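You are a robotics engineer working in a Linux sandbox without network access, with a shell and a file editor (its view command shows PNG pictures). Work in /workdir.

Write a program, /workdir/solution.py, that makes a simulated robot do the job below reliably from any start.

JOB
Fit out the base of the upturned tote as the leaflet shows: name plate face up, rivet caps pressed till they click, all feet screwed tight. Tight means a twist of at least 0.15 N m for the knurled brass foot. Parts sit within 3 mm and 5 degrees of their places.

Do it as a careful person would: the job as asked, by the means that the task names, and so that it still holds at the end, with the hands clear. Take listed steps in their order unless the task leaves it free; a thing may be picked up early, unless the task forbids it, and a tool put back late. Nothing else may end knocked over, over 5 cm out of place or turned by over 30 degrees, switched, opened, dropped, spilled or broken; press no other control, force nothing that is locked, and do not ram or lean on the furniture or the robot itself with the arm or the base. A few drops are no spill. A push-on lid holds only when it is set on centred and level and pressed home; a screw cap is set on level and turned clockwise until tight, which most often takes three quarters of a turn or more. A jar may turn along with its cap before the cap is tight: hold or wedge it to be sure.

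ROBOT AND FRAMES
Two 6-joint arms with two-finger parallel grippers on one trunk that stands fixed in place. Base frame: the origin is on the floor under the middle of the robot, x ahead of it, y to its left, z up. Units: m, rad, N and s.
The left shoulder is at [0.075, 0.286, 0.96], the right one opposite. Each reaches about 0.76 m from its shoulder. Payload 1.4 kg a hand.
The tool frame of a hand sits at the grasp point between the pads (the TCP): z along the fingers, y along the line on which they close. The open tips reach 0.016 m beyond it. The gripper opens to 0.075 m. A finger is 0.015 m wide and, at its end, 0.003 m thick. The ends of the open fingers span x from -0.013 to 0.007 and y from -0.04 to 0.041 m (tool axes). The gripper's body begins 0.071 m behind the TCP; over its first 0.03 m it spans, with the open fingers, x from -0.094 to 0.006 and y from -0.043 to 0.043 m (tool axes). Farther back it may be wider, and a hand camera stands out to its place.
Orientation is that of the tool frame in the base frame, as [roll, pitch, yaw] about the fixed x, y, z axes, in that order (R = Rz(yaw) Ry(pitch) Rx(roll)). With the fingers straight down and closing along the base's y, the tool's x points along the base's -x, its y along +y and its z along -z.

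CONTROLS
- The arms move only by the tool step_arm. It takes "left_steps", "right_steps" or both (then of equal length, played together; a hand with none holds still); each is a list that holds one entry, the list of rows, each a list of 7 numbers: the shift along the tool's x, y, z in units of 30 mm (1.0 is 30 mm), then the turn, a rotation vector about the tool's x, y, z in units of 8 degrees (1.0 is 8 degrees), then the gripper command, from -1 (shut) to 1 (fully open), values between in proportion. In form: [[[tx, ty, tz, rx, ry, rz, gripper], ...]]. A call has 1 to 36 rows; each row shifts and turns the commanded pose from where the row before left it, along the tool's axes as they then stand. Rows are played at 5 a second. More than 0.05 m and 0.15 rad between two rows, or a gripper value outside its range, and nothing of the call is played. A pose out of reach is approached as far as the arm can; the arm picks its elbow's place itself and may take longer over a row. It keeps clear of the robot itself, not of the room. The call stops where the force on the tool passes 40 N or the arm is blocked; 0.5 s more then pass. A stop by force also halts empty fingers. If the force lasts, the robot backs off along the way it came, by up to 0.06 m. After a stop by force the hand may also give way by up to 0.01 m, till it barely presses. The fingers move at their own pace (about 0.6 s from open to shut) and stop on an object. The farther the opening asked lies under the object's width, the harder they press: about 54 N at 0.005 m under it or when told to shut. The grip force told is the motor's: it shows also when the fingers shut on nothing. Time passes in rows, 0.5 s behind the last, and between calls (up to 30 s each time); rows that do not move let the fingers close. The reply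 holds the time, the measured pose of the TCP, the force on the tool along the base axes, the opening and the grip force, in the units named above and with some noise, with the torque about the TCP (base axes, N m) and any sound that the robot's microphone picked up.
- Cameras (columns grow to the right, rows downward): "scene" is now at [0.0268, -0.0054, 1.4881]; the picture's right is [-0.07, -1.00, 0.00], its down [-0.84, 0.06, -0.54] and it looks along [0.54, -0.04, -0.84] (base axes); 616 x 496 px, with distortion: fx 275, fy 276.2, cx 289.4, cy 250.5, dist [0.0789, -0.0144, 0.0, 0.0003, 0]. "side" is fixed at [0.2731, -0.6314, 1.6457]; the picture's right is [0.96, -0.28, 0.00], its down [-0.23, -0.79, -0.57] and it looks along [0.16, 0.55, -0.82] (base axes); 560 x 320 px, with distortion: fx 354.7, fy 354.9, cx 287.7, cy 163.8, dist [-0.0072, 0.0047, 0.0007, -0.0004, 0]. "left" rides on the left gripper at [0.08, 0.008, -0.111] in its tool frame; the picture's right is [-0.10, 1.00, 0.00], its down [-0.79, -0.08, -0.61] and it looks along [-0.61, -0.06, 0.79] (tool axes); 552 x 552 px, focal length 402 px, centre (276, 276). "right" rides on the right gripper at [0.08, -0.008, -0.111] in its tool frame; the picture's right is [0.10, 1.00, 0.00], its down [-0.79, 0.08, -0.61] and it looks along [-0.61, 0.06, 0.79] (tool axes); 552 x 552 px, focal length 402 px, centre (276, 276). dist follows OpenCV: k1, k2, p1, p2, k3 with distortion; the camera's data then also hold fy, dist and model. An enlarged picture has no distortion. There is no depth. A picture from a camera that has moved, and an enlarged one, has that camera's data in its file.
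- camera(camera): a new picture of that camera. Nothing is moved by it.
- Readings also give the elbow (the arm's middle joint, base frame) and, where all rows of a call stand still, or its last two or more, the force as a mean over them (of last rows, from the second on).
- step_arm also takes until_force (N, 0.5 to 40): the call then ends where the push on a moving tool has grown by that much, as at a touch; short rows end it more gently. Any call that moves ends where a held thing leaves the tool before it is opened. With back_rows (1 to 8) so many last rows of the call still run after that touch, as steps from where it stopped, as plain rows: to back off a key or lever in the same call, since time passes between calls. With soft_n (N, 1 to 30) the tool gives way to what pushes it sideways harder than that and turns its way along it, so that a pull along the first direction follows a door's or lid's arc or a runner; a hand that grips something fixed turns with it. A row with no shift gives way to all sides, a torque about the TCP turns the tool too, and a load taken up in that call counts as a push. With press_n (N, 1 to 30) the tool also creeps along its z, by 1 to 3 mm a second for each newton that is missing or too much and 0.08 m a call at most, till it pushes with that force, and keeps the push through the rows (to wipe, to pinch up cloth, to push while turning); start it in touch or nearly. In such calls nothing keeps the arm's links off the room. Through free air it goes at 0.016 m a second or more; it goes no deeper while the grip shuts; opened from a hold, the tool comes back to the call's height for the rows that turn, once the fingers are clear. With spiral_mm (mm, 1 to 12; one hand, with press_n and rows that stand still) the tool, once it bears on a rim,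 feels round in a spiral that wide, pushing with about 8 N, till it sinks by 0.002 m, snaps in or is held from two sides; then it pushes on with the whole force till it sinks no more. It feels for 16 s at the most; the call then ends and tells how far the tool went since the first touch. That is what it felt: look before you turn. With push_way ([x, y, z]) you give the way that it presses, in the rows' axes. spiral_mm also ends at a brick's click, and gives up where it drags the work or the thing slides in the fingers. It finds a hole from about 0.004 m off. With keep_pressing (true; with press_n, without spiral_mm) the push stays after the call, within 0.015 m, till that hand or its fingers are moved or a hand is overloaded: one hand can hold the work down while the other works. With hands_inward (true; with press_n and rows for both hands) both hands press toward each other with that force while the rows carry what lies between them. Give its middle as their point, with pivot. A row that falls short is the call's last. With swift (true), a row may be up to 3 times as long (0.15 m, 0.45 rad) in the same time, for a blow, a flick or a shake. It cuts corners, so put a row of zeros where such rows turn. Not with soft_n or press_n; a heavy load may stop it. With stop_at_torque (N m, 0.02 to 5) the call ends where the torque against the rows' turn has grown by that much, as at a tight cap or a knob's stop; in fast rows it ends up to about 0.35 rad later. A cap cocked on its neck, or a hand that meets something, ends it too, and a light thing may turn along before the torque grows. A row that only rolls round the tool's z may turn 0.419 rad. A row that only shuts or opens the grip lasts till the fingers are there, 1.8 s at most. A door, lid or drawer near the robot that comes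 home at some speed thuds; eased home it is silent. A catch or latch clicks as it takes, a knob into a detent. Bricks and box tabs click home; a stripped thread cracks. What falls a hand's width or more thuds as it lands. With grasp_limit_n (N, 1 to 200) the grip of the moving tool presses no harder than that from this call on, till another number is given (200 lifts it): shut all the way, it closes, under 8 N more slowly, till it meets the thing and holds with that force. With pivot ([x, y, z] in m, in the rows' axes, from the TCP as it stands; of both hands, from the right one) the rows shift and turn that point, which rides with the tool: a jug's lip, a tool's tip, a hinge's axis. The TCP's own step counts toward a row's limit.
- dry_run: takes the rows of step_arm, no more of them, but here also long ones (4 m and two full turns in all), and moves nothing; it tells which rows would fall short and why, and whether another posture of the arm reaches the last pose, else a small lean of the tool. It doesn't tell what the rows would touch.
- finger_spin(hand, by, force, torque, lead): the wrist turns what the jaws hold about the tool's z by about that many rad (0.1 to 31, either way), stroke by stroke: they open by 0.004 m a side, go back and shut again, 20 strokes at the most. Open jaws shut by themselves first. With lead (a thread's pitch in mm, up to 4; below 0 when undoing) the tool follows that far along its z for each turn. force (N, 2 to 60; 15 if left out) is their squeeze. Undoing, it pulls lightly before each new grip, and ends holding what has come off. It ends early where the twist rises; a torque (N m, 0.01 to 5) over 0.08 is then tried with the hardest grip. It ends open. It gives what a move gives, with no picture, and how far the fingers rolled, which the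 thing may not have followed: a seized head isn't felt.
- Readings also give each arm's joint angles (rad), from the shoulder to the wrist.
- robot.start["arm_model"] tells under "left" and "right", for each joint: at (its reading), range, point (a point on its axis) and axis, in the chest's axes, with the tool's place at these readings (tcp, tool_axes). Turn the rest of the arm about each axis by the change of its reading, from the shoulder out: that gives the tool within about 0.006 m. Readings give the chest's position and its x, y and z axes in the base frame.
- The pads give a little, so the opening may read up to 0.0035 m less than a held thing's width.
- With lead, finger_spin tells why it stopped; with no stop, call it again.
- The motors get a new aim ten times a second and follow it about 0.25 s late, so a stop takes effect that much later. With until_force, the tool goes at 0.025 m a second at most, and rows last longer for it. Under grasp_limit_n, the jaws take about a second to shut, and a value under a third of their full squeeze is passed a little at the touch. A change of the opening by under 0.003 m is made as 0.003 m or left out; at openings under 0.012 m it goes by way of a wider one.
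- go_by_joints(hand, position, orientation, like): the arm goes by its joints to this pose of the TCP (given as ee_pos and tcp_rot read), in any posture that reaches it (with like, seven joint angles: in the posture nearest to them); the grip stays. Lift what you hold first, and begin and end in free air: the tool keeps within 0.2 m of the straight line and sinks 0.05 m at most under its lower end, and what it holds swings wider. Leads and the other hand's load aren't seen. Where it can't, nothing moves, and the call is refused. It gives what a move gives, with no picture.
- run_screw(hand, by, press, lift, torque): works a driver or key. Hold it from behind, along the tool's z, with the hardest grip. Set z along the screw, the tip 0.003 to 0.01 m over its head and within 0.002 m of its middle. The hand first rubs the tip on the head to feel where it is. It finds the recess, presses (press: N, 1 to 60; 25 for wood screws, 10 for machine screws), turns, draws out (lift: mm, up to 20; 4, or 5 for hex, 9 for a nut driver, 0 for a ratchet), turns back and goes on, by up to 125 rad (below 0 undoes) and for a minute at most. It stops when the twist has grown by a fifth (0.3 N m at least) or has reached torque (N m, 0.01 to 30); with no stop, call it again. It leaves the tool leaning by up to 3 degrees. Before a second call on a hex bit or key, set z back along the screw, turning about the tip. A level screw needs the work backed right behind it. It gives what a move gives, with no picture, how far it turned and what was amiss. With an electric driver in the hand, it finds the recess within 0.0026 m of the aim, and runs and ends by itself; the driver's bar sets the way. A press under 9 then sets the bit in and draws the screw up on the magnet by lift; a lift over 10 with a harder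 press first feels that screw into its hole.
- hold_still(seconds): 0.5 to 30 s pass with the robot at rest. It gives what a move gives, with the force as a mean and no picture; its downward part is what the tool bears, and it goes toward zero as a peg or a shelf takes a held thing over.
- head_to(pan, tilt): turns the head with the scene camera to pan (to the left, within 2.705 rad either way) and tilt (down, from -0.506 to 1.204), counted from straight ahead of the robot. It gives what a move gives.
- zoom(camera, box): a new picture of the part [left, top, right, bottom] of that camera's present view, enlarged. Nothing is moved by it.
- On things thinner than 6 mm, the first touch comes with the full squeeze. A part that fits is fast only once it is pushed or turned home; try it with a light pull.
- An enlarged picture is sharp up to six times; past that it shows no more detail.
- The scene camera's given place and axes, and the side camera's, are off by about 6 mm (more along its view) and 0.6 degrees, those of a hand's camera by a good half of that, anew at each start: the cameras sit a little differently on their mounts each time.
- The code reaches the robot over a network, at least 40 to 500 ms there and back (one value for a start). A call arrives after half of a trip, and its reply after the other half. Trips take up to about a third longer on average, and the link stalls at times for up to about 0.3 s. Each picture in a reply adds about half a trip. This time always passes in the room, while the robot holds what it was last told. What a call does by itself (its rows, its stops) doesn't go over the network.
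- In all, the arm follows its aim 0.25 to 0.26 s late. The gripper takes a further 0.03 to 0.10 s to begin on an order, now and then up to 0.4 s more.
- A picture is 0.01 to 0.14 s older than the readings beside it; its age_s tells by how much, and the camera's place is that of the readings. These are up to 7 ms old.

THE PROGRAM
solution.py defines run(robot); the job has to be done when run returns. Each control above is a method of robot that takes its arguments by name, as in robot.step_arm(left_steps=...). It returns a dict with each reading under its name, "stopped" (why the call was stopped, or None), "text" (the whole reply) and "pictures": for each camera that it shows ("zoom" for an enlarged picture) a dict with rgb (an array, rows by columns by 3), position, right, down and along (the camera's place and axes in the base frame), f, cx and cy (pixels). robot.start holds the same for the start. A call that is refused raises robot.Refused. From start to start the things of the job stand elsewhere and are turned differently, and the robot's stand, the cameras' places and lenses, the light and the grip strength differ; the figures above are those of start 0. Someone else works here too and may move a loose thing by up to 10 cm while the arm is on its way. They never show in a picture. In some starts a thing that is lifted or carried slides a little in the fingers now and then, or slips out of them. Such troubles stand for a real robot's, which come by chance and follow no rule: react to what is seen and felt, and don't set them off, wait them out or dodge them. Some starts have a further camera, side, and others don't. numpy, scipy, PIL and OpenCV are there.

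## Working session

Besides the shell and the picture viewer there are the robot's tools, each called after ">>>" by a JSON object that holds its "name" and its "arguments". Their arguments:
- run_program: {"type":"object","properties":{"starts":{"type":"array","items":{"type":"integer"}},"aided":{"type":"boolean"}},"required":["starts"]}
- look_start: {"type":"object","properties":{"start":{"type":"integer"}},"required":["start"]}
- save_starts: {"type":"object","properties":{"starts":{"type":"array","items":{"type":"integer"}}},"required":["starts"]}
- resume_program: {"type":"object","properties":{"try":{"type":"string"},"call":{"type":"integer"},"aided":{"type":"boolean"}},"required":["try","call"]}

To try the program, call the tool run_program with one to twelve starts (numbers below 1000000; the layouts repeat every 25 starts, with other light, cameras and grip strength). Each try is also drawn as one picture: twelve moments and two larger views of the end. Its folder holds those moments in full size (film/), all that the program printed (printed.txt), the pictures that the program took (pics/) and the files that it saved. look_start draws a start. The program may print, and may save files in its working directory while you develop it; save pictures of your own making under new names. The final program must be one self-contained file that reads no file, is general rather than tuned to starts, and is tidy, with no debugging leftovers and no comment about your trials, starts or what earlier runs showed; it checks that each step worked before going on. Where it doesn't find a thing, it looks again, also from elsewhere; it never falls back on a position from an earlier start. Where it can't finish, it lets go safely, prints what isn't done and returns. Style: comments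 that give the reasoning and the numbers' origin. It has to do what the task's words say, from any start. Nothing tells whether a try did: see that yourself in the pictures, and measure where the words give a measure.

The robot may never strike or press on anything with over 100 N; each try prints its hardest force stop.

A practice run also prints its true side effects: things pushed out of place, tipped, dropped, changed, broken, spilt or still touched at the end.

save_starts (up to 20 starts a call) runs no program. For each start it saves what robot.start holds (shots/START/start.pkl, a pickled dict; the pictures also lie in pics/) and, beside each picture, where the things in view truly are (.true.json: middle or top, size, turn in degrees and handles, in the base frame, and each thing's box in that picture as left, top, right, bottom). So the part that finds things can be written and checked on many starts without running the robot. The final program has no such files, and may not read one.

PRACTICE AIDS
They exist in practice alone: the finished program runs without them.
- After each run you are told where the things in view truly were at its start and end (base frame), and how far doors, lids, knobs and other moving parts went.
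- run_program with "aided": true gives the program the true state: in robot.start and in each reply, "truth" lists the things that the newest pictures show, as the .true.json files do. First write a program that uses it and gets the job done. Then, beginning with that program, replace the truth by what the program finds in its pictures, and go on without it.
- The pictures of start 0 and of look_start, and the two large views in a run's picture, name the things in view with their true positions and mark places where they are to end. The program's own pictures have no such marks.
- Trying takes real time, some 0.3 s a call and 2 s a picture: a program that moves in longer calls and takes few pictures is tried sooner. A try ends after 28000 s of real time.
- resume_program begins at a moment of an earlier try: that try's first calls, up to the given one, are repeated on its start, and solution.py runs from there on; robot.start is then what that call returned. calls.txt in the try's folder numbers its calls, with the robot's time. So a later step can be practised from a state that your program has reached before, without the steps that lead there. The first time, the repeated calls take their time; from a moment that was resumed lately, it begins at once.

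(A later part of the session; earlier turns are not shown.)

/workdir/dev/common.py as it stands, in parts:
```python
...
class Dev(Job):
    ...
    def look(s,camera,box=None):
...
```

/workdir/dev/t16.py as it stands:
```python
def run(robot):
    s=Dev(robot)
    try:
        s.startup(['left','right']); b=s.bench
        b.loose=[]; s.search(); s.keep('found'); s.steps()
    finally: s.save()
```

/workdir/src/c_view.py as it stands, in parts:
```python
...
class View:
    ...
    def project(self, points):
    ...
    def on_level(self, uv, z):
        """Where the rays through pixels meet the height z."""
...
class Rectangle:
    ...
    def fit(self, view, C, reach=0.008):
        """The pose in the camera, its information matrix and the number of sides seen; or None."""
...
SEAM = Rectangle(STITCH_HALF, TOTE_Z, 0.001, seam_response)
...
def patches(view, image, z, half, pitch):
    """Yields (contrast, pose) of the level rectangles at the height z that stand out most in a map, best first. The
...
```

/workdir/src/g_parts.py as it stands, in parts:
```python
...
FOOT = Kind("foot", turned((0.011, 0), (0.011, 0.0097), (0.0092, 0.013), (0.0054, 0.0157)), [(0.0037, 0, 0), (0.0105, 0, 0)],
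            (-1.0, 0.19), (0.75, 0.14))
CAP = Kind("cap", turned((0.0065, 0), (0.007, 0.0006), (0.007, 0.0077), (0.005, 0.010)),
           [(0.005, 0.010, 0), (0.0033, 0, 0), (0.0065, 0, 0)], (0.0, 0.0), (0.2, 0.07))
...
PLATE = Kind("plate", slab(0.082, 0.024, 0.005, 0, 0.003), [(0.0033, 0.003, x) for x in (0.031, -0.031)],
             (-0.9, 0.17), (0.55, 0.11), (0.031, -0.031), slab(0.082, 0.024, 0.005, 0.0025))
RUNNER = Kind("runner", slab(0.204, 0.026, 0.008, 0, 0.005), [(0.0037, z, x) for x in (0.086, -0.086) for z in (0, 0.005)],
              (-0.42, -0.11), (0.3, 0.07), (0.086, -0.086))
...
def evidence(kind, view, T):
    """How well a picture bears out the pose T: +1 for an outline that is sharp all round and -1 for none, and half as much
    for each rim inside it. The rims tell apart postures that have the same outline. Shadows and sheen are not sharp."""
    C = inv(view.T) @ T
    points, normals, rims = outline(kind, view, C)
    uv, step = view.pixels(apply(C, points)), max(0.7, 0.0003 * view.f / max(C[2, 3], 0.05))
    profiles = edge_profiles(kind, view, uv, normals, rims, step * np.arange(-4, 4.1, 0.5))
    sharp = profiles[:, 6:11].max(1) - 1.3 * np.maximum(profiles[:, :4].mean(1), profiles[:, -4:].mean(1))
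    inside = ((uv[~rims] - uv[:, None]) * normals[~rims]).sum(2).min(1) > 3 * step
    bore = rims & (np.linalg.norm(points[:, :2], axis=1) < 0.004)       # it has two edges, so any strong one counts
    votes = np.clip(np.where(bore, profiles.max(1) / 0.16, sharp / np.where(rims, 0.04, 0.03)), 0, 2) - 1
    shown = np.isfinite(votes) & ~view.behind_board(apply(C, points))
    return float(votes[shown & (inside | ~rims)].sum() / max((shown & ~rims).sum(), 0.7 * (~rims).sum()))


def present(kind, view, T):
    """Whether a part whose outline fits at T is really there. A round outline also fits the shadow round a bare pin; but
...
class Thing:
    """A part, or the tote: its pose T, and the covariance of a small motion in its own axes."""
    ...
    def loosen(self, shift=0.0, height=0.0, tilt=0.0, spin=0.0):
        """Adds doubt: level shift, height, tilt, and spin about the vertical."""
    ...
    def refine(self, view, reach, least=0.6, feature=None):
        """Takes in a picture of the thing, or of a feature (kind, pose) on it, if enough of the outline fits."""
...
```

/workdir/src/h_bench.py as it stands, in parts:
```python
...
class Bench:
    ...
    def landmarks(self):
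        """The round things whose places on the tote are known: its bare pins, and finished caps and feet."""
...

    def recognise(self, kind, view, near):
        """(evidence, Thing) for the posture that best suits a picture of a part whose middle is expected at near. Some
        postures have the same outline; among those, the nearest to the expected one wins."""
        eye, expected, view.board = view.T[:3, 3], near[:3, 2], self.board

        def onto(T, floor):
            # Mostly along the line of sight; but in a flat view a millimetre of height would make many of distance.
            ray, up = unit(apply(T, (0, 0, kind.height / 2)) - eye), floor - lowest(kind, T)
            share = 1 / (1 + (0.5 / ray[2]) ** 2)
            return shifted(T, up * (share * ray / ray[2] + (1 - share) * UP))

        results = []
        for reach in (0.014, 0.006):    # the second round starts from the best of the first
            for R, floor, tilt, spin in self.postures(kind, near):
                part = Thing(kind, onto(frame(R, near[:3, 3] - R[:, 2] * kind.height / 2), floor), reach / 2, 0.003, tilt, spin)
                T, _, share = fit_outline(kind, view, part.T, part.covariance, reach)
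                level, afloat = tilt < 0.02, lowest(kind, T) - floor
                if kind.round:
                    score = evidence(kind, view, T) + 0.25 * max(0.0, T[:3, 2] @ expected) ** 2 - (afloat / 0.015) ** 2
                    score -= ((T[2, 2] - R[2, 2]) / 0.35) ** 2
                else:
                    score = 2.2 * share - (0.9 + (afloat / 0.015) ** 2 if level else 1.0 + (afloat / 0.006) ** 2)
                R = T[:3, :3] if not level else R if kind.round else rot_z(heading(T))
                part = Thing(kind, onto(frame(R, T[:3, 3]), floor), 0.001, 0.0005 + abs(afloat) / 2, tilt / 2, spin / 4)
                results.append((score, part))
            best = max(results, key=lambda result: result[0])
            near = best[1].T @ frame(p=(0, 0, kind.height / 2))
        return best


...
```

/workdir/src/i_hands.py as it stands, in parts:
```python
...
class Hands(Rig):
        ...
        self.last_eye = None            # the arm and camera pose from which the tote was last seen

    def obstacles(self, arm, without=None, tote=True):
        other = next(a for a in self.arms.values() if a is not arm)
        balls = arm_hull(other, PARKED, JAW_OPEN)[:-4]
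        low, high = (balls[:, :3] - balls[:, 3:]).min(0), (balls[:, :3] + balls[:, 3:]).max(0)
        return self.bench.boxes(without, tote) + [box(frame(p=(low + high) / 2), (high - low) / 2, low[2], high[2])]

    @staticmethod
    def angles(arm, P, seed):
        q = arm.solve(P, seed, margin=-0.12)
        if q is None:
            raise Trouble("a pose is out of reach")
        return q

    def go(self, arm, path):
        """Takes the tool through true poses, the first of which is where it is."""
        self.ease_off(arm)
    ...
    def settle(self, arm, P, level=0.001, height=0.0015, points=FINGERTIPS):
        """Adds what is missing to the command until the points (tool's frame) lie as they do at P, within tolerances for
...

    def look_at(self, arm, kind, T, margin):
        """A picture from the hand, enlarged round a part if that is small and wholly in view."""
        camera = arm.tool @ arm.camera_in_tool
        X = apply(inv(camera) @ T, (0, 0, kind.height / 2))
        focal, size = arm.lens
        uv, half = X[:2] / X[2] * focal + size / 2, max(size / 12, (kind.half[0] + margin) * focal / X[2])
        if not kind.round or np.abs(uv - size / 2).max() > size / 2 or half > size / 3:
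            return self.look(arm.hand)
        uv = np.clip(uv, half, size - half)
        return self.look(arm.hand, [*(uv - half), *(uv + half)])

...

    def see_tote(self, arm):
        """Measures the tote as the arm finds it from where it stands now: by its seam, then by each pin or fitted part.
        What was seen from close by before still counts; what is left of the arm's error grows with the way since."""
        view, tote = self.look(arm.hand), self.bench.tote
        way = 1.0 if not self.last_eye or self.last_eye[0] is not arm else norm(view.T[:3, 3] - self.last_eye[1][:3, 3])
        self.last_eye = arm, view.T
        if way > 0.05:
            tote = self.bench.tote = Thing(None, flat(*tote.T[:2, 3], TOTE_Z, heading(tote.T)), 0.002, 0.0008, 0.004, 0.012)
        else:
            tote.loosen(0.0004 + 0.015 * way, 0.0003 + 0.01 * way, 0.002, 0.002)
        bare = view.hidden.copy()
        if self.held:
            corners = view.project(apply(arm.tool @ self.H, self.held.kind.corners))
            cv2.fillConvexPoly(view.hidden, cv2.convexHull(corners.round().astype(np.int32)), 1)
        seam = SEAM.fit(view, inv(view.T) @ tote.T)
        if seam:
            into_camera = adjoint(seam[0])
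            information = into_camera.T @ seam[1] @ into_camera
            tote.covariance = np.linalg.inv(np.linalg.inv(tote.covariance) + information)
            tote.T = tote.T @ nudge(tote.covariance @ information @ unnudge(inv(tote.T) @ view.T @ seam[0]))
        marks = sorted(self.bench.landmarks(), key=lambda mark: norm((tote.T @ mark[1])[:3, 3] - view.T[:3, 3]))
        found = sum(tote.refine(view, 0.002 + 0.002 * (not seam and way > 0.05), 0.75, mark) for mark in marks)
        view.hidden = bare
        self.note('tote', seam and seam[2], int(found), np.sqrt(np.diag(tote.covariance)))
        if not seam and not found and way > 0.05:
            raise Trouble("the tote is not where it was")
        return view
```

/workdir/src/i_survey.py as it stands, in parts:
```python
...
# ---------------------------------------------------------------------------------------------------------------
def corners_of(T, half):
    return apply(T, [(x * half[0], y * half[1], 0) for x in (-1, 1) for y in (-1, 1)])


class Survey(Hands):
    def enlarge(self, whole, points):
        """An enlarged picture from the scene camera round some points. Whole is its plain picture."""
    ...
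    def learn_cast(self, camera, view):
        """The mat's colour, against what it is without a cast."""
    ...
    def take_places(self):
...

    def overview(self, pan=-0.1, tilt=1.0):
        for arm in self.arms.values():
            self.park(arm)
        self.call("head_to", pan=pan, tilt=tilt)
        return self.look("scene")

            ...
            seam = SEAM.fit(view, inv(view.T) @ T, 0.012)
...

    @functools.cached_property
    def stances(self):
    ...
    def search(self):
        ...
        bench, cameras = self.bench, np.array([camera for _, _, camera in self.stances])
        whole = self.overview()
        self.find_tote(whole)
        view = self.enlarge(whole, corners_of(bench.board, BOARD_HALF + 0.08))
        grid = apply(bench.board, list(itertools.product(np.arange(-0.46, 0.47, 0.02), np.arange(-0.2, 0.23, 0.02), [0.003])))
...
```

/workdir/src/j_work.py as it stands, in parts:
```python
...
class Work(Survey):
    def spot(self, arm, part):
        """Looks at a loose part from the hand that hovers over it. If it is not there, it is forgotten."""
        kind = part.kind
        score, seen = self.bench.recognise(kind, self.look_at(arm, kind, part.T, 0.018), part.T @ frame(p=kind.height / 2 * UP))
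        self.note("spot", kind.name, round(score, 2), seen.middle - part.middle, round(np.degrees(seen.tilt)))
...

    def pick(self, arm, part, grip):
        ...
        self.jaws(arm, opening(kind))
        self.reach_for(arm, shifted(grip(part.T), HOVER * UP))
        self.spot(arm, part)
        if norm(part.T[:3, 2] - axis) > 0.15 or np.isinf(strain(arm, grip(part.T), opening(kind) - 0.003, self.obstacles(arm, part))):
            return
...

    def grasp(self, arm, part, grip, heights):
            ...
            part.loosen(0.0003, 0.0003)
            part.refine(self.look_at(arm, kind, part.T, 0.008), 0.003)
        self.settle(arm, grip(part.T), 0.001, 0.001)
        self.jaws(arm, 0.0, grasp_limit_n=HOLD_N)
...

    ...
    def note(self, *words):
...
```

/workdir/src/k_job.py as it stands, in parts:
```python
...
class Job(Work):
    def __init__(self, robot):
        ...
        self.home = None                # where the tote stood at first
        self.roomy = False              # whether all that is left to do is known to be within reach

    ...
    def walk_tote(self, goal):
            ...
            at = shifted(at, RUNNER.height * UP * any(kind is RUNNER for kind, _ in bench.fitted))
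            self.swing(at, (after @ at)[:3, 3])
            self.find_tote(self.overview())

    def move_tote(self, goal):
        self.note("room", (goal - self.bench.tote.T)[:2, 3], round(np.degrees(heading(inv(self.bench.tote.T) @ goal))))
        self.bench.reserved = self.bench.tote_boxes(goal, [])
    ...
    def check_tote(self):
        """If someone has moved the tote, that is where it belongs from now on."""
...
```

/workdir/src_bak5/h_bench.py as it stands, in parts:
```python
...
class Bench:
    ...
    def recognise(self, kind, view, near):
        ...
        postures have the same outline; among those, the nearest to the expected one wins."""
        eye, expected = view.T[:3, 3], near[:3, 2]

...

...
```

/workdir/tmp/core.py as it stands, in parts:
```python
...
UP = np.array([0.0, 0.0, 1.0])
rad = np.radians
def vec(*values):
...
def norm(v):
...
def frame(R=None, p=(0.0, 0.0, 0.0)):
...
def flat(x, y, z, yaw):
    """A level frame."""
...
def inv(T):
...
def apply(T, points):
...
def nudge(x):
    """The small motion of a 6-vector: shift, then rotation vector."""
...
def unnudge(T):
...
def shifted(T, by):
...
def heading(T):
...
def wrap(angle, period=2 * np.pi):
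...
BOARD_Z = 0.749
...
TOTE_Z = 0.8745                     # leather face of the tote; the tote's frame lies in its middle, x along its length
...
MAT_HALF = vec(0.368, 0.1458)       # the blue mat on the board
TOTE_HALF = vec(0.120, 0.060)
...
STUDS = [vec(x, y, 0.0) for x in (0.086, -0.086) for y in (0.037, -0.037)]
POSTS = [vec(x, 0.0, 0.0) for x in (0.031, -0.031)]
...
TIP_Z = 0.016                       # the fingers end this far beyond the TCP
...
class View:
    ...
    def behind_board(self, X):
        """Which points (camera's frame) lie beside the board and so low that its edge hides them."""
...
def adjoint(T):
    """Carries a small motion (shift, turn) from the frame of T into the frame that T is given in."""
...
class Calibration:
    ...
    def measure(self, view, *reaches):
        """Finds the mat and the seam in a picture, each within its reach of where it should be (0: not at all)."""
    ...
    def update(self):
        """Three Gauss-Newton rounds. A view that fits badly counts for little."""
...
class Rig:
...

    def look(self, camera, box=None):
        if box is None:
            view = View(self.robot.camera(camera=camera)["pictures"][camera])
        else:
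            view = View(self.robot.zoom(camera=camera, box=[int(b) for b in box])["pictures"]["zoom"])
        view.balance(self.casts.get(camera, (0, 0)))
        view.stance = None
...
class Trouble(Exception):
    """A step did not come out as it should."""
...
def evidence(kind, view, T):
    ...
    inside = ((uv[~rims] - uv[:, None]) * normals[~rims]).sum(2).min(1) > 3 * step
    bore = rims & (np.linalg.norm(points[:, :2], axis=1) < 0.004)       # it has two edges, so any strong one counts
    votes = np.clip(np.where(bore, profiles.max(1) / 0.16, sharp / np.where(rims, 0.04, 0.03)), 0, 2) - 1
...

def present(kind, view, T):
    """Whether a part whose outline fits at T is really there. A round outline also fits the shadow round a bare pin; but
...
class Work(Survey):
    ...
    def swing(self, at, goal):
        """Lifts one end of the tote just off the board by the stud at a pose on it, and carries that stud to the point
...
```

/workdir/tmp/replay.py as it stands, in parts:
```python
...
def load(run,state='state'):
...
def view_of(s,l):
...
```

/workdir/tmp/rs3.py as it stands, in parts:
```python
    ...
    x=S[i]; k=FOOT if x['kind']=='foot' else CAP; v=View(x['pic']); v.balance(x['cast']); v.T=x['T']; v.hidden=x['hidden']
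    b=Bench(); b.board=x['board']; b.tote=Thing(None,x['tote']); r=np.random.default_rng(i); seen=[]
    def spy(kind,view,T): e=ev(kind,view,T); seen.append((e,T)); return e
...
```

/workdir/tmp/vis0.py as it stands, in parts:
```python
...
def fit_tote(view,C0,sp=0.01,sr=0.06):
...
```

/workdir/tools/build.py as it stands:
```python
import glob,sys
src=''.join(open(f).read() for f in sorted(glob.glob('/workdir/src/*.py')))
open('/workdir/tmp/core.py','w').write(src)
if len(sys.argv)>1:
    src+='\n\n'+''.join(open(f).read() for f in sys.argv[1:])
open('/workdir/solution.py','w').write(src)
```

```bash
cd /workdir && python3 tmp/rs3.py 124 150 165 169 208 170
```

```text
(no output)
```

View /workdir/tmp/o.png

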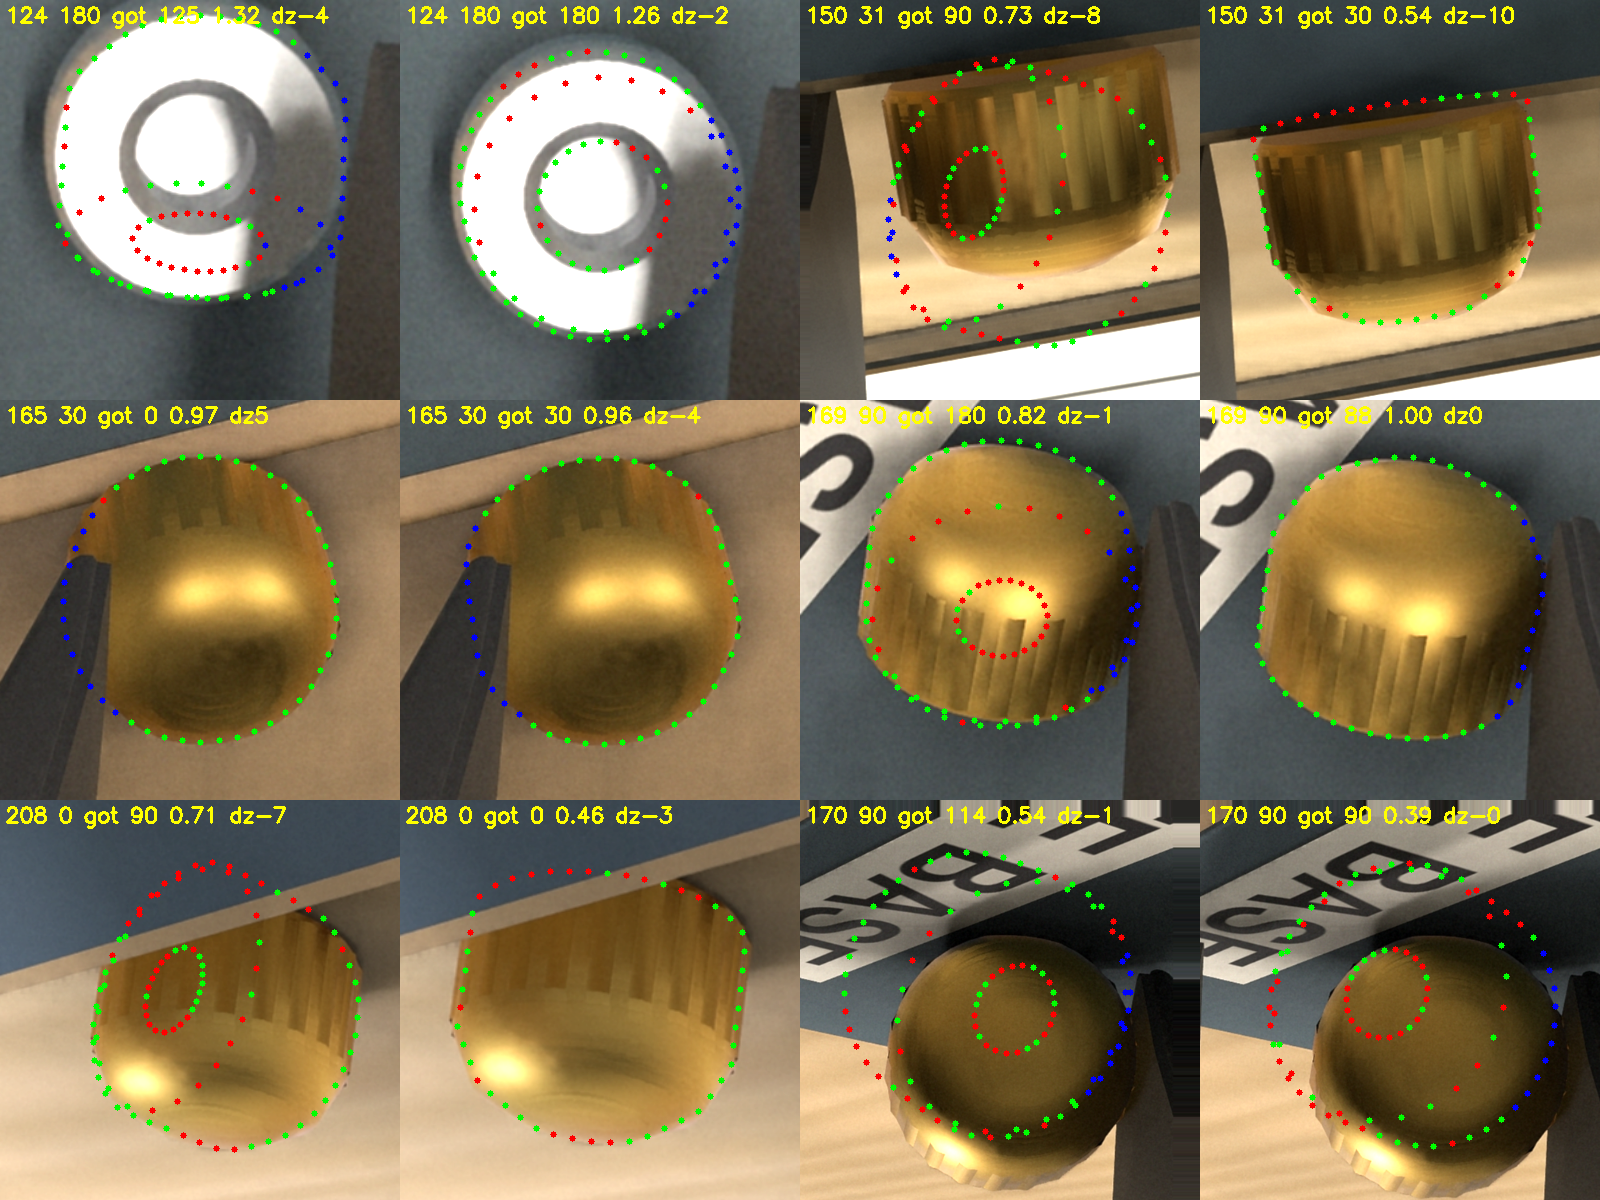

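```bash
cd /workdir && python3 - <<'E'
p='src/g_parts.py'; s=open(p).read()
old=s[s.index("    bore = rims & (np.linalg.norm"):s.index("def present(")]
new='''    votes = np.clip(sharp / np.where(rims, 0.04, 0.03), 0, 2) - 1
    covered = view.behind_board(apply(C, points))
    shown = np.isfinite(votes) & ~covered
    # A bore has two edges, so any strong one counts; but on three sides at least, since a knurl's ribs give two.
    bore = shown & rims & (np.linalg.norm(points[:, :2], axis=1) < 0.004)
    if bore.any():
        votes[bore] = min(np.percentile(profiles[bore].max(1), PCT) / LEVEL, 2) - 1
    return float(votes[shown & (inside | ~rims)].sum() / max((~covered & ~rims).sum(), 0.7 * (~rims).sum()))


'''
s=s.replace(old,new); open(p,'w').write(s)
E
python3 tools/build.py; for v in "25 0.10" "25 0.14" "35 0.16"; do set -- $v; python3 tools/build.py; echo "PCT=$1;LEVEL=$2" >> tmp/core.py; echo == $v; python3 tmp/rs1.py; done
```

```text
== 25 0.10
WRONG 105 042_start9 324 cap true 90 got 127 score 0.33 elev 13 [ 7.4 -2.   0.2]
low   117 042_start9 639 cap true 180 got 180 score 0.49 elev 19 [-0.1 -8.   0. ]
WRONG 122 042_start9 688 cap true 180 got 128 score -0.07 elev 23 [4.  0.7 2.2]
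WRONG 124 042_start9 710 cap true 180 got 125 score 0.97 elev 81 [6.6 3.2 2.3]
WRONG 150 042_start9 1320 foot true 31 got 90 score 0.83 elev 21 [ 3.6 -1.1 -1. ]
WRONG 165 044_start0 1073 foot true 30 got 0 score 0.84 elev 80 [-0.3  7.3  4.9]
WRONG 169 044_start0 1242 foot true 90 got 0 score 0.83 elev 59 [  0.2 -10.4  -2.1]
WRONG 170 044_start0 1244 foot true 90 got 114 score 0.54 elev 13 [-8.4  4.2 -0.2]
low   171 044_start0 1267 foot true 116 got 115 score 0.66 elev 70 [-4.7 -3.2  0.7]
WRONG 175 044_start0 1279 foot true 116 got 90 score 1.02 elev 19 [ 1.6 -8.6  1. ]
214 wrong 8 low 2 time 53
== 25 0.14
WRONG 105 042_start9 324 cap true 90 got 127 score 0.1 elev 13 [ 7.4 -2.   0.2]
low   117 042_start9 639 cap true 180 got 180 score 0.49 elev 19 [-0.1 -8.   0. ]
WRONG 122 042_start9 688 cap true 180 got 128 score 0.12 elev 23 [3.6 6.1 2.2]
WRONG 124 042_start9 710 cap true 180 got 125 score 0.97 elev 81 [6.6 3.2 2.3]
WRONG 150 042_start9 1320 foot true 31 got 90 score 0.83 elev 21 [ 3.6 -1.1 -1. ]
WRONG 165 044_start0 1073 foot true 30 got 0 score 0.84 elev 80 [-0.3  7.3  4.9]
WRONG 169 044_start0 1242 foot true 90 got 0 score 0.83 elev 59 [  0.2 -10.4  -2.1]
WRONG 170 044_start0 1244 foot true 90 got 180 score 0.65 elev 13 [ 0.6 -2.1 -3.1]
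low   171 044_start0 1267 foot true 116 got 115 score 0.66 elev 70 [-4.7 -3.2  0.7]
WRONG 208 045_start3 185 foot true 0 got 89 score 0.54 elev 22 [-3.5 -3.6  3.1]
214 wrong 8 low 2 time 49
== 35 0.16
WRONG 105 042_start9 324 cap true 90 got 127 score 0.27 elev 13 [ 9.7 -2.4  0.2]
low   117 042_start9 639 cap true 180 got 180 score 0.49 elev 19 [-0.1 -8.   0. ]
WRONG 122 042_start9 688 cap true 180 got 128 score 0.12 elev 23 [3.6 6.1 2.2]
WRONG 124 042_start9 710 cap true 180 got 125 score 0.97 elev 81 [6.6 3.2 2.3]
WRONG 150 042_start9 1320 foot true 31 got 90 score 0.81 elev 21 [ 3.6 -1.1 -1. ]
WRONG 165 044_start0 1073 foot true 30 got 0 score 0.84 elev 80 [-0.3  7.3  4.9]
WRONG 169 044_start0 1242 foot true 90 got 0 score 0.83 elev 59 [  0.2 -10.4  -2.1]
WRONG 170 044_start0 1244 foot true 90 got 180 score 0.65 elev 13 [ 0.8 -2.4 -3.1]
low   171 044_start0 1267 foot true 116 got 115 score 0.66 elev 70 [-4.7 -3.2  0.7]
WRONG 208 045_start3 185 foot true 0 got 89 score 0.54 elev 22 [-3.5 -3.6  3.1]
214 wrong 8 low 2 time 55
```

```bash
cd /workdir && python3 - <<'E'
p='src/g_parts.py'; s=open(p).read()
old=s[s.index("    votes = np.clip(sharp / np.where(rims, 0.04"):s.index("def present(")]
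new='''    bore = rims & (np.linalg.norm(points[:, :2], axis=1) < 0.004)       # it has two edges, so any strong one counts
    votes = np.clip(np.where(bore, profiles.max(1) / 0.16, sharp / np.where(rims, 0.04, 0.03)), 0, 2) - 1
    free = ~view.behind_board(apply(C, points))
    return float(np.nansum(votes[free & (inside | ~rims)]) / max((free & ~rims).sum(), 0.7 * (~rims).sum()))


'''
s=s.replace(old,new); open(p,'w').write(s)
p='src/h_bench.py'; s=open(p).read()
s=s.replace('''    def recognise(self, kind, view, near):
        """(evidence, Thing) for the posture that best suits a picture of a part whose middle is expected at near. Some
        postures have the same outline; among those, the nearest to the expected one wins."""''','''    def recognise(self, kind, view, near, known=False):
        """(evidence, Thing) for the posture that best suits a picture of a part whose middle is expected at near. Some
        postures have the same outline; among those, the nearest to the expected one wins. If that is known from a better
        view, it takes clear evidence to overrule it."""''')
s=s.replace('''            best = max(results, key=lambda result: result[0])
''','''            best = max(results, key=lambda result: result[0] + 0.4 * known * max(0.0, result[1].T[:3, 2] @ expected) ** 8)
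''')
open(p,'w').write(s)
p='src/j_work.py'; s=open(p).read()
s=s.replace("def spot(self, arm, part):","def spot(self, arm, part, known=False):")
s=s.replace('''        score, seen = self.bench.recognise(kind, self.look_at(arm, kind, part.T, 0.018), part.T @ frame(p=kind.height / 2 * UP))''',
'''        view = self.look_at(arm, kind, part.T, 0.018)
        score, seen = self.bench.recognise(kind, view, part.T @ frame(p=kind.height / 2 * UP), known)''')
s=s.replace('''HOVER * UP))
        self.spot(arm, part)
        if norm(part.T[:3, 2] - axis)''','''HOVER * UP))
        self.spot(arm, part, known=True)
        if norm(part.T[:3, 2] - axis)''')
s=s.replace('''            part.refine(self.look_at(arm, kind, part.T, 0.008), 0.003)
        self.settle(arm, grip(part.T), 0.001, 0.001)''','''            part.refine(self.look_at(arm, kind, part.T, 0.008), 0.003)
        self.settle(arm, grip(part.T), 0.001, 0.001)''')
open(p,'w').write(s)

# the board goes with every view that the hands take
p='src/h_bench.py'; s=open(p).read()
s=s.replace("eye, expected, view.board = view.T[:3, 3], near[:3, 2], self.board","eye, expected = view.T[:3, 3], near[:3, 2]")
open(p,'w').write(s)
p='src/i_hands.py'; s=open(p).read()
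s=s.replace('''    def look_at(self, arm, kind, T, margin):''','''    def look(self, camera, box=None):
        view = super().look(camera, box)
        view.board = self.bench.board
        return view

    def look_at(self, arm, kind, T, margin):''')
old=s[s.index("    def see_tote(self, arm):"):]
new='''    def fit_tote(self, view, tote, reach):
        """Takes in a picture of the tote: its seam, then each pin or fitted part. Returns how many of these it found."""
        seam = SEAM.fit(view, inv(view.T) @ tote.T)
        change = seam and unnudge(inv(tote.T) @ view.T @ seam[0])
        sides = seam[2] if seam and norm(change[:3]) < 0.016 else 0      # any farther, it is the second seam
        if sides:
            into_camera = adjoint(seam[0])
            information = into_camera.T @ seam[1] @ into_camera
            tote.covariance = np.linalg.inv(np.linalg.inv(tote.covariance) + information)
            tote.T = tote.T @ nudge(tote.covariance @ information @ change)
        marks = sorted(self.bench.landmarks(), key=lambda mark: norm((tote.T @ mark[1])[:3, 3] - view.T[:3, 3]))
        return sides + sum(tote.refine(view, 0.002 if sides > 1 else reach, 0.75, mark) for mark in marks)

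    def see_tote(self, arm):
        """Measures the tote as the arm finds it from where it stands now. What was seen from close by before still counts;
        what is left of the arm's error grows with the way since. Stretched far out, the arm may be 7 mm off in height,
        which in its flat view looks like 2 cm of distance; so a first look tries three heights."""
        view, tote = self.look(arm.hand), self.bench.tote
        way = 1.0 if not self.last_eye or self.last_eye[0] is not arm else norm(view.T[:3, 3] - self.last_eye[1][:3, 3])
        self.last_eye, bare = (arm, view.T), view.hidden.copy()
        if self.held:
            corners = view.project(apply(arm.tool @ self.H, self.held.kind.corners))
            cv2.fillConvexPoly(view.hidden, cv2.convexHull(corners.round().astype(np.int32)), 1)
        if way > 0.05:
            guesses = [Thing(None, flat(*tote.T[:2, 3], TOTE_Z + up, heading(tote.T)), 0.002, 0.0012, 0.004, 0.012)
                       for up in (0.0, 0.005, -0.005)]
            found = [self.fit_tote(view, guess, 0.004) for guess in guesses]
            self.note("first", arm.hand, found, np.array([(guess.T - tote.T)[:3, 3] for guess in guesses]))
            if not max(found):
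                raise Trouble("the tote is not where it was")
            self.bench.tote = guesses[int(np.argmax(found))]
        else:
            tote.loosen(0.0004 + 0.015 * way, 0.0003 + 0.01 * way, 0.002, 0.002)
            self.fit_tote(view, tote, 0.002)
        view.hidden = bare
        return view
'''
s=s.replace(old,new); open(p,'w').write(s)
E
python3 tools/build.py dev/common.py dev/t16.py
sed -i "s/b=Bench(); b.board=x\['board'\];/b=Bench(); b.board=v.board=x['board'];/" tmp/rs1.py tmp/rs3.py
python3 tmp/rs1.py
cat > tmp/ft4.py <<'E'
import sys; sys.path.insert(0,'tmp')
from replay import *
from multiprocessing import Pool
K={'foot':FOOT,'cap':CAP,'plate':PLATE,'runner':RUNNER}
def do(run):
    cv2.setNumThreads(1); out=[]
    s,L=load(run,'found'); off=s.d['off']; last=None
    for i,l in enumerate(L[:-1]):
        if l['cam']=='scene': last=None
        if l['cam']=='scene' or l['box'] is not None or l['n']<100: continue
        bag=[t for t in l['truth'] if 'bag' in t['name']]
        if not bag: continue
        v=view_of(s,l); yaw=heading(l['tote'])+wrap(rad(bag[0]['yaw'])+heading(off)-heading(l['tote']),np.pi); T0=flat(*apply(off,bag[0]['centre'])[:2],TOTE_Z,yaw)
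        tool=v.T@inv(s.arms[l['cam']].camera_in_tool); tip=apply(inv(T0)@tool,(0,0,TIP_Z))
        if (np.abs(tip[:2])>TOTE_HALF).any() or tip[2]>0.06: continue
        first=last is None or last[0]!=l['cam'] or norm(last[1]-v.T[:3,3])>0.05; last=l['cam'],v.T[:3,3]
        if not first: continue
        s.bench.fitted=[]
        for t in l['truth']:
            k=[K[n] for n in K if n in t['name']]; p=apply(inv(T0)@off,t['centre'])
            if k and k[0].round and 0<p[2]<0.0135 and norm(p[:2])<0.11: s.bench.fitted.append((k[0],frame(p=(*min(STUDS+POSTS,key=lambda q:norm(q-p))[:2],0.005 if k[0] is FOOT else 0.003))))
        if l['H'] is not None:
            k=FOOT if 0.018<l['width']<0.0212 else CAP if l['width']<0.016 else PLATE if l['width']<0.0232 else RUNNER
            cv2.fillConvexPoly(v.hidden, cv2.convexHull(v.project(apply(tool@l['H'],k.corners)).round().astype(np.int32)), 1)
        t=l['tote']; G=[Thing(None, flat(*t[:2, 3], TOTE_Z + up, heading(t)), 0.002, 0.0012, 0.004, 0.012) for up in (0,.005,-.005)]
        f=[s.fit_tote(v,g,0.004) for g in G]; e=[(apply(g.T,tip*(1,1,0))-apply(T0,tip*(1,1,0)))*1000 for g in G]; k=int(np.argmax(f))
        if k or f[0]<2: out.append(f"{run} {l['n']} {l['cam']} {f} {e[0].round(1)} -> {e[k].round(1)} eye {v.T[2,3]-TOTE_Z:.3f}")
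    return '\n'.join(out)
for o in Pool(2).map(do,sys.argv[1:]): print(o)
E
python3 tmp/ft4.py 045_start3 045_start2 044_start0 042_start9 039_start4 039_start10
```

```text
WRONG 105 042_start9 324 cap true 90 got 127 score 0.2 elev 13 [ 7.4 -2.   0.2]
low   117 042_start9 639 cap true 180 got 180 score 0.42 elev 19 [-0.1 -8.   0. ]
WRONG 122 042_start9 688 cap true 180 got 128 score 0.12 elev 23 [3.6 6.1 2.2]
WRONG 150 042_start9 1320 foot true 31 got 90 score 0.72 elev 21 [ 3.6 -1.1 -1. ]
WRONG 165 044_start0 1073 foot true 30 got 0 score 0.84 elev 80 [-0.3  7.3  4.9]
WRONG 169 044_start0 1242 foot true 90 got 0 score 0.83 elev 59 [  0.2 -10.4  -2.1]
WRONG 170 044_start0 1244 foot true 90 got 114 score 0.43 elev 13 [-8.4  4.2 -0.2]
low   171 044_start0 1267 foot true 116 got 115 score 0.66 elev 70 [-4.7 -3.2  0.7]
WRONG 208 045_start3 185 foot true 0 got 90 score 0.69 elev 22 [-0.9 -1.6  3.1]
214 wrong 7 low 2 time 61
045_start3 131 right [5, 6, 5] [-1.7 -1.3 -0.4] -> [-1.8 -1.3 -0.4] eye 0.128
045_start3 174 right [0, 0, 1] [19.1 25.   0. ] -> [10.6 26.8 -7. ] eye 0.130
045_start3 195 left [1, 0, 1] [15.2 25.8 -1.5] -> [15.2 25.8 -1.5] eye 0.082
045_start3 280 left [2, 6, 1] [ 3.  -5.6  2.6] -> [-1.2 -1.4  6.8] eye 0.084
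045_start3 516 left [5, 6, 4] [-1.7 -1.9  3.8] -> [-1.6 -1.6  4. ] eye 0.078
045_start3 759 left [2, 3, 0] [-0.1  0.4  3.6] -> [0.1 0.1 4.1] eye 0.103
045_start2 493 left [1, 1, 0] [ 0.8 -1.6  0.9] -> [ 0.8 -1.6  0.9] eye 0.093
045_start2 893 right [4, 5, 4] [ 0.4  1.  -1.1] -> [ 0.3  0.8 -0.1] eye 0.190
045_start2 913 right [3, 4, 4] [-0.1 -0.6 -0.2] -> [-0.1 -2.2  2.2] eye 0.143
045_start2 1046 right [5, 5, 6] [ 0.7  1.4 -0.2] -> [ 0.8  1.5 -0.4] eye 0.161
044_start0 1092 right [3, 4, 3] [-2.9 -0.8 -0.5] -> [-1.6 -0.9  1.3] eye 0.166
042_start9 238 right [6, 7, 6] [-0.3 -0.4 -0.2] -> [-0.4 -0.5  0.6] eye 0.158
042_start9 598 right [5, 6, 5] [0.1 0.5 1.1] -> [0.  0.6 1.3] eye 0.128
042_start9 756 right [5, 6, 4] [-1.2  0.9 -0.1] -> [-1.3  0.5  0.6] eye 0.136
042_start9 953 left [1, 1, 0] [-2.1  0.4  2.5] -> [-2.1  0.4  2.5] eye 0.099
042_start9 1266 left [2, 3, 2] [-0.6 -1.8 -1. ] -> [-1.1 -1.5  1.9] eye 0.187
039_start4 309 right [4, 5, 4] [-0.9 -1.9  0.7] -> [-0.9 -0.9  1.3] eye 0.109
039_start4 441 left [1, 1, 0] [-1.1  1.3  1.9] -> [-1.1  1.3  1.9] eye 0.099
039_start4 636 right [3, 4, 3] [-0.8  0.3  0.7] -> [-1.3  0.8  1.8] eye 0.171
039_start4 734 right [2, 3, 3] [0.1 0.4 0.7] -> [0.2 0.5 1.8] eye 0.171
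039_start10 406 left [4, 5, 3] [0.7 2.  0.9] -> [-0.   2.4  1.9] eye 0.114
039_start10 483 right [5, 6, 5] [-0.7 -1.1  0.1] -> [-1.  -1.1  0.5] eye 0.151
039_start10 580 left [4, 4, 5] [-1.5  0.7  1.1] -> [-1.8  1.   0.1] eye 0.171
```

```bash
cd /workdir && python3 - <<'E'
p='src/i_hands.py'; s=open(p).read()
s=s.replace('''            if not max(found):
                raise Trouble("the tote is not where it was")
            self.bench.tote = guesses[int(np.argmax(found))]
''','''            best = int(np.argmax(found + vec(1.5, 0, 0)))       # one find more may be chance
            if not found[best]:
                raise Trouble("the tote is not where it was")
            self.bench.tote = guesses[best]
''')
s=s.replace('''            self.note("first", arm.hand, found, np.array([(guess.T - tote.T)[:3, 3] for guess in guesses]))
''','''            self.note("first", arm.hand, np.array(found) / 1000, np.array([(guess.T - tote.T)[:3, 3] for guess in guesses]))
''')
open(p,'w').write(s)

p='src/i_survey.py'; s=open(p).read()
old=s[s.index("    @staticmethod\n    def leather_patch"):s.index("    @functools.cached_property")]
new='''    def tote_near(self, whole, T):
        """The tote's pose if its seam shows near T, or None. Across the tote, the search stops short of the second seam."""
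        view = self.enlarge(whole, corners_of(T, TOTE_HALF + 0.04))
        starts = [(x, y, 0) for y in (0, 0.008, -0.008) for x in (0, 0.014, -0.014)]
        fits = [SEAM.fit(view, inv(view.T) @ T @ frame(p=start), 0.012) for start in starts]
        fits = [(fit[2] - norm((view.T @ fit[0])[2, :2]) - abs((view.T @ fit[0])[2, 3] - TOTE_Z) / 0.02, view.T @ fit[0])
                for fit in fits if fit and fit[2] >= 3]
        if not fits:
            return None
        _, T = max(fits, key=lambda fit: fit[0])
        return flat(*view.on_level(view.project(T[:3, 3]), TOTE_Z), heading(T))

    def tote_anywhere(self, whole):
        """The same for the best patch of leather. That takes in the tote's upper band, so it is centred 11 mm lower."""
        leather = np.clip((-whole.blue - 0.55) / 0.25, 0, 1)
        _, patch = next(patches(whole, leather, TOTE_Z - 0.011, TOTE_HALF + 0.003, 0.003))
        return self.tote_near(whole, shifted(patch, 0.011 * UP))

    def find_bench(self):
        """Finds the mat and the tote with the scene camera: first as patches of colour, then by their edges."""
        calibration = self.calibration
        for pan, tilt in HEAD_POSES:
            whole = self.overview(pan, tilt)
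            blue = patches(whole, np.clip((whole.blue + 0.4) / 0.5, 0, 1), BOARD_Z, MAT_HALF, 0.004)
            mat = next(T for _, T in blue if T[0, 3] > 0.28)        # any nearer, it would lie on the robot's bluish deck
            calibration.places[0] = mat[0, 3], mat[1, 3], heading(mat)
            self.learn_cast("scene", whole)
            tote = self.tote_anywhere(whole)
            if tote is None:
                continue
            calibration.places[1] = tote[0, 3], tote[1, 3], heading(tote)
            calibration.views = []
            calibration.measure(self.enlarge(whole, corners_of(mat, MAT_HALF + 0.03)), 0.02, 0)
            calibration.measure(self.enlarge(whole, corners_of(tote, TOTE_HALF + 0.03)), 0, 0.012)
            self.note("bench", [(fit[0], fit[3]) for view in calibration.views for fit in view.fits], calibration.places.copy())
            if all(view.fits and view.fits[0][3] >= 3 for view in calibration.views):
                calibration.update()
                return self.take_places()
        raise Trouble("the board or the tote cannot be found")

    def find_tote(self):
        """Looks whether the tote is still in its place, and if not, where it is now. Returns the plain picture."""
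        before = self.bench.tote.T
        for pan, tilt in HEAD_POSES:
            whole = self.overview(pan, tilt)
            T = self.tote_near(whole, before)
            T = self.tote_anywhere(whole) if T is None else T
            if T is not None:
                self.bench.tote = Thing(None, flat(*T[:3, 3], heading(before) + wrap(heading(T) - heading(before), np.pi)))
                self.last_eye = None
                return whole
        raise Trouble("the tote cannot be found")

'''
s=s.replace(old,new)
s=s.replace("def overview(self, pan=-0.1, tilt=1.0):","def overview(self, pan, tilt):")
s=s.replace('''def corners_of(T, half):''','''HEAD_POSES = ((-0.1, 1.0), (0.1, 1.1), (-0.25, 0.9))    # pan and tilt from which the scene camera takes in the bench


def corners_of(T, half):''')
s=s.replace('''        whole = self.overview()
        self.find_tote(whole)
        view = self.enlarge(whole, corners_of(bench.board''','''        view = self.enlarge(self.find_tote(), corners_of(bench.board''')
open(p,'w').write(s)

p='src/k_job.py'; s=open(p).read()
s=s.replace('''            self.swing(at, (after @ at)[:3, 3])
            self.find_tote(self.overview())
''','''            self.swung = True
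            self.swing(at, (after @ at)[:3, 3])
            self.check_tote()
''')
s=s.replace('''        self.find_tote(self.overview())
        if self.home is not None and norm((self.bench.tote.T - before)[:2, 3]) > 0.025:
            self.home, self.roomy = self.bench.tote.T @ inv(before) @ self.home, False
''','''        self.find_tote()
        if self.home is not None and not self.swung and norm((self.bench.tote.T - before)[:2, 3]) > 0.025:
            self.home = self.bench.tote.T @ inv(flat(*before[:2, 3], TOTE_Z, heading(before))) @ self.home
            self.roomy = False
        self.swung = False
''')
s=s.replace('''        self.roomy = False              # whether''','''        self.swung = False              # whether it has been moved by the robot since the scene camera last saw it
        self.roomy = False              # whether''')
open(p,'w').write(s)
E
python3 tools/build.py dev/common.py dev/t16.py; grep -n "overview\|leather_patch\|find_tote" src/*.py dev/common.py
cat > tmp/ft5.py <<'E'
import sys; sys.path.insert(0,'tmp')
from replay import *
from multiprocessing import Pool
def do(run):
    cv2.setNumThreads(1); out=[]
    s,L=load(run,'found'); off=s.d['off']; r=np.random.default_rng(0); seen=set()
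    for i,l in enumerate(L[:-1]):
        if l['cam']!='scene' or l['box'] is None or l['box'][2]-l['box'][0]>160: continue
        bag=[t for t in l['truth'] if 'bag' in t['name']][0]; key=(tuple(bag['centre']),sum(t['centre'][2]>0.87 for t in l['truth']))
        if key in seen: continue
        seen.add(key); v=view_of(s,l); T0=off@flat(*bag['centre'][:2],TOTE_Z,rad(bag['yaw'])); s.enlarge=lambda *a:v; res=[]; t0=time.time()
        for sd in (0.004,0.008,0.012,0.03):
            T=s.tote_near(None,T0@flat(*(r.normal(size=2)*sd),0,r.normal()*0.03)); res.append(None if T is None else round(norm((T-T0)[:3,3])*1000,1))
        out.append(f"{run} {l['n']} {key[1]} {res} {(time.time()-t0)/4:.1f}s")
    return '\n'.join(out)
for o in Pool(2).map(do,sys.argv[1:]): print(o)
E
python3 tmp/ft5.py 045_start3 045_start2 044_start0 042_start9 039_start4 039_start10 036_start6 036_start7 2>&1 | tail -50
```

```text
src/i_survey.py:33:    def overview(self, pan, tilt):
src/i_survey.py:61:            whole = self.overview(pan, tilt)
src/i_survey.py:79:    def find_tote(self):
src/i_survey.py:83:            whole = self.overview(pan, tilt)
src/i_survey.py:223:        view = self.enlarge(self.find_tote(), corners_of(bench.board, BOARD_HALF + 0.08))
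src/k_job.py:202:        self.find_tote()
045_start3 6 0 [0.3, 0.3, 0.3, None] 0.3s
045_start3 170 0 [1.1, 1.1, 1.1, None] 0.4s
045_start3 276 0 [0.8, 0.8, 0.8, 0.8] 0.4s
045_start3 693 3 [0.9, 0.9, 0.9, None] 0.4s
045_start3 1329 8 [0.2, 0.2, 0.2, None] 0.4s
045_start2 6 0 [0.6, 0.6, 0.6, None] 0.3s
045_start2 229 0 [0.9, 0.9, 0.9, None] 0.4s
045_start2 339 2 [0.9, 0.9, 0.9, 0.9] 0.4s
044_start0 6 0 [0.8, 0.8, 0.8, None] 0.3s
044_start0 143 0 [1.5, 1.5, 1.5, None] 0.3s
044_start0 171 0 [1.5, 1.5, 1.5, 1.5] 0.4s
044_start0 200 0 [1.8, 1.8, 1.8, None] 0.3s
044_start0 230 0 [1.3, 1.3, 1.3, None] 0.4s
044_start0 773 6 [1.8, 1.8, 1.8, None] 0.4s
044_start0 1014 7 [1.6, 1.6, None, 1.6] 0.3s
044_start0 1255 8 [1.7, 1.7, 1.7, 1.7] 0.4s
042_start9 6 0 [0.2, 0.2, 0.3, None] 0.3s
042_start9 137 0 [0.6, 0.6, 0.6, None] 0.3s
042_start9 164 0 [0.5, 0.5, 0.5, 0.5] 0.4s
042_start9 351 2 [1.1, 2.3, 1.1, 43.8] 0.4s
042_start9 593 2 [0.6, 0.6, 0.6, 23.2] 0.4s
042_start9 621 2 [1.0, 1.0, 1.0, None] 0.4s
042_start9 1303 7 [1.4, 1.4, None, 1.4] 0.3s
039_start4 6 0 [0.4, 0.4, 0.4, None] 0.3s
039_start4 162 0 [0.9, 0.9, 0.9, None] 0.3s
039_start4 190 0 [0.8, 0.8, 0.8, 0.8] 0.4s
039_start4 741 7 [1.2, 1.1, 1.2, None] 0.4s
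039_start4 870 7 [0.9, 0.9, 0.9, None] 0.3s
039_start4 1079 8 [0.8, 0.7, 0.8, None] 0.4s
039_start10 6 0 [0.4, 0.4, 0.4, None] 0.3s
039_start10 200 0 [0.7, 0.7, 0.7, None] 0.3s
039_start10 233 0 [0.8, 0.7, 0.8, 0.8] 0.4s
039_start10 355 2 [0.7, 0.7, 0.7, 43.7] 0.4s
036_start6 6 0 [0.1, 0.1, 0.1, None] 0.3s
036_start6 149 0 [0.7, 0.7, 0.7, None] 0.3s
036_start6 184 0 [1.7, 1.7, 1.7, 1.7] 0.4s
036_start6 503 5 [1.4, 1.4, 1.4, None] 0.4s
036_start6 836 5 [0.7, 0.7, 0.7, 20.7] 0.3s
036_start6 1326 6 [1.1, 1.1, 1.1, None] 0.4s
036_start6 1709 8 [1.1, 1.1, None, 1.1] 0.3s
036_start6 1790 8 [0.7, 0.7, 0.7, 0.7] 0.4s
036_start7 6 0 [0.5, 0.5, 0.5, None] 0.3s
036_start7 417 1 [0.4, 0.4, 0.4, None] 0.3s
036_start7 499 2 [0.5, 0.5, 0.5, 0.5] 0.4s
036_start7 581 3 [0.4, 0.4, 0.4, None] 0.4s
```

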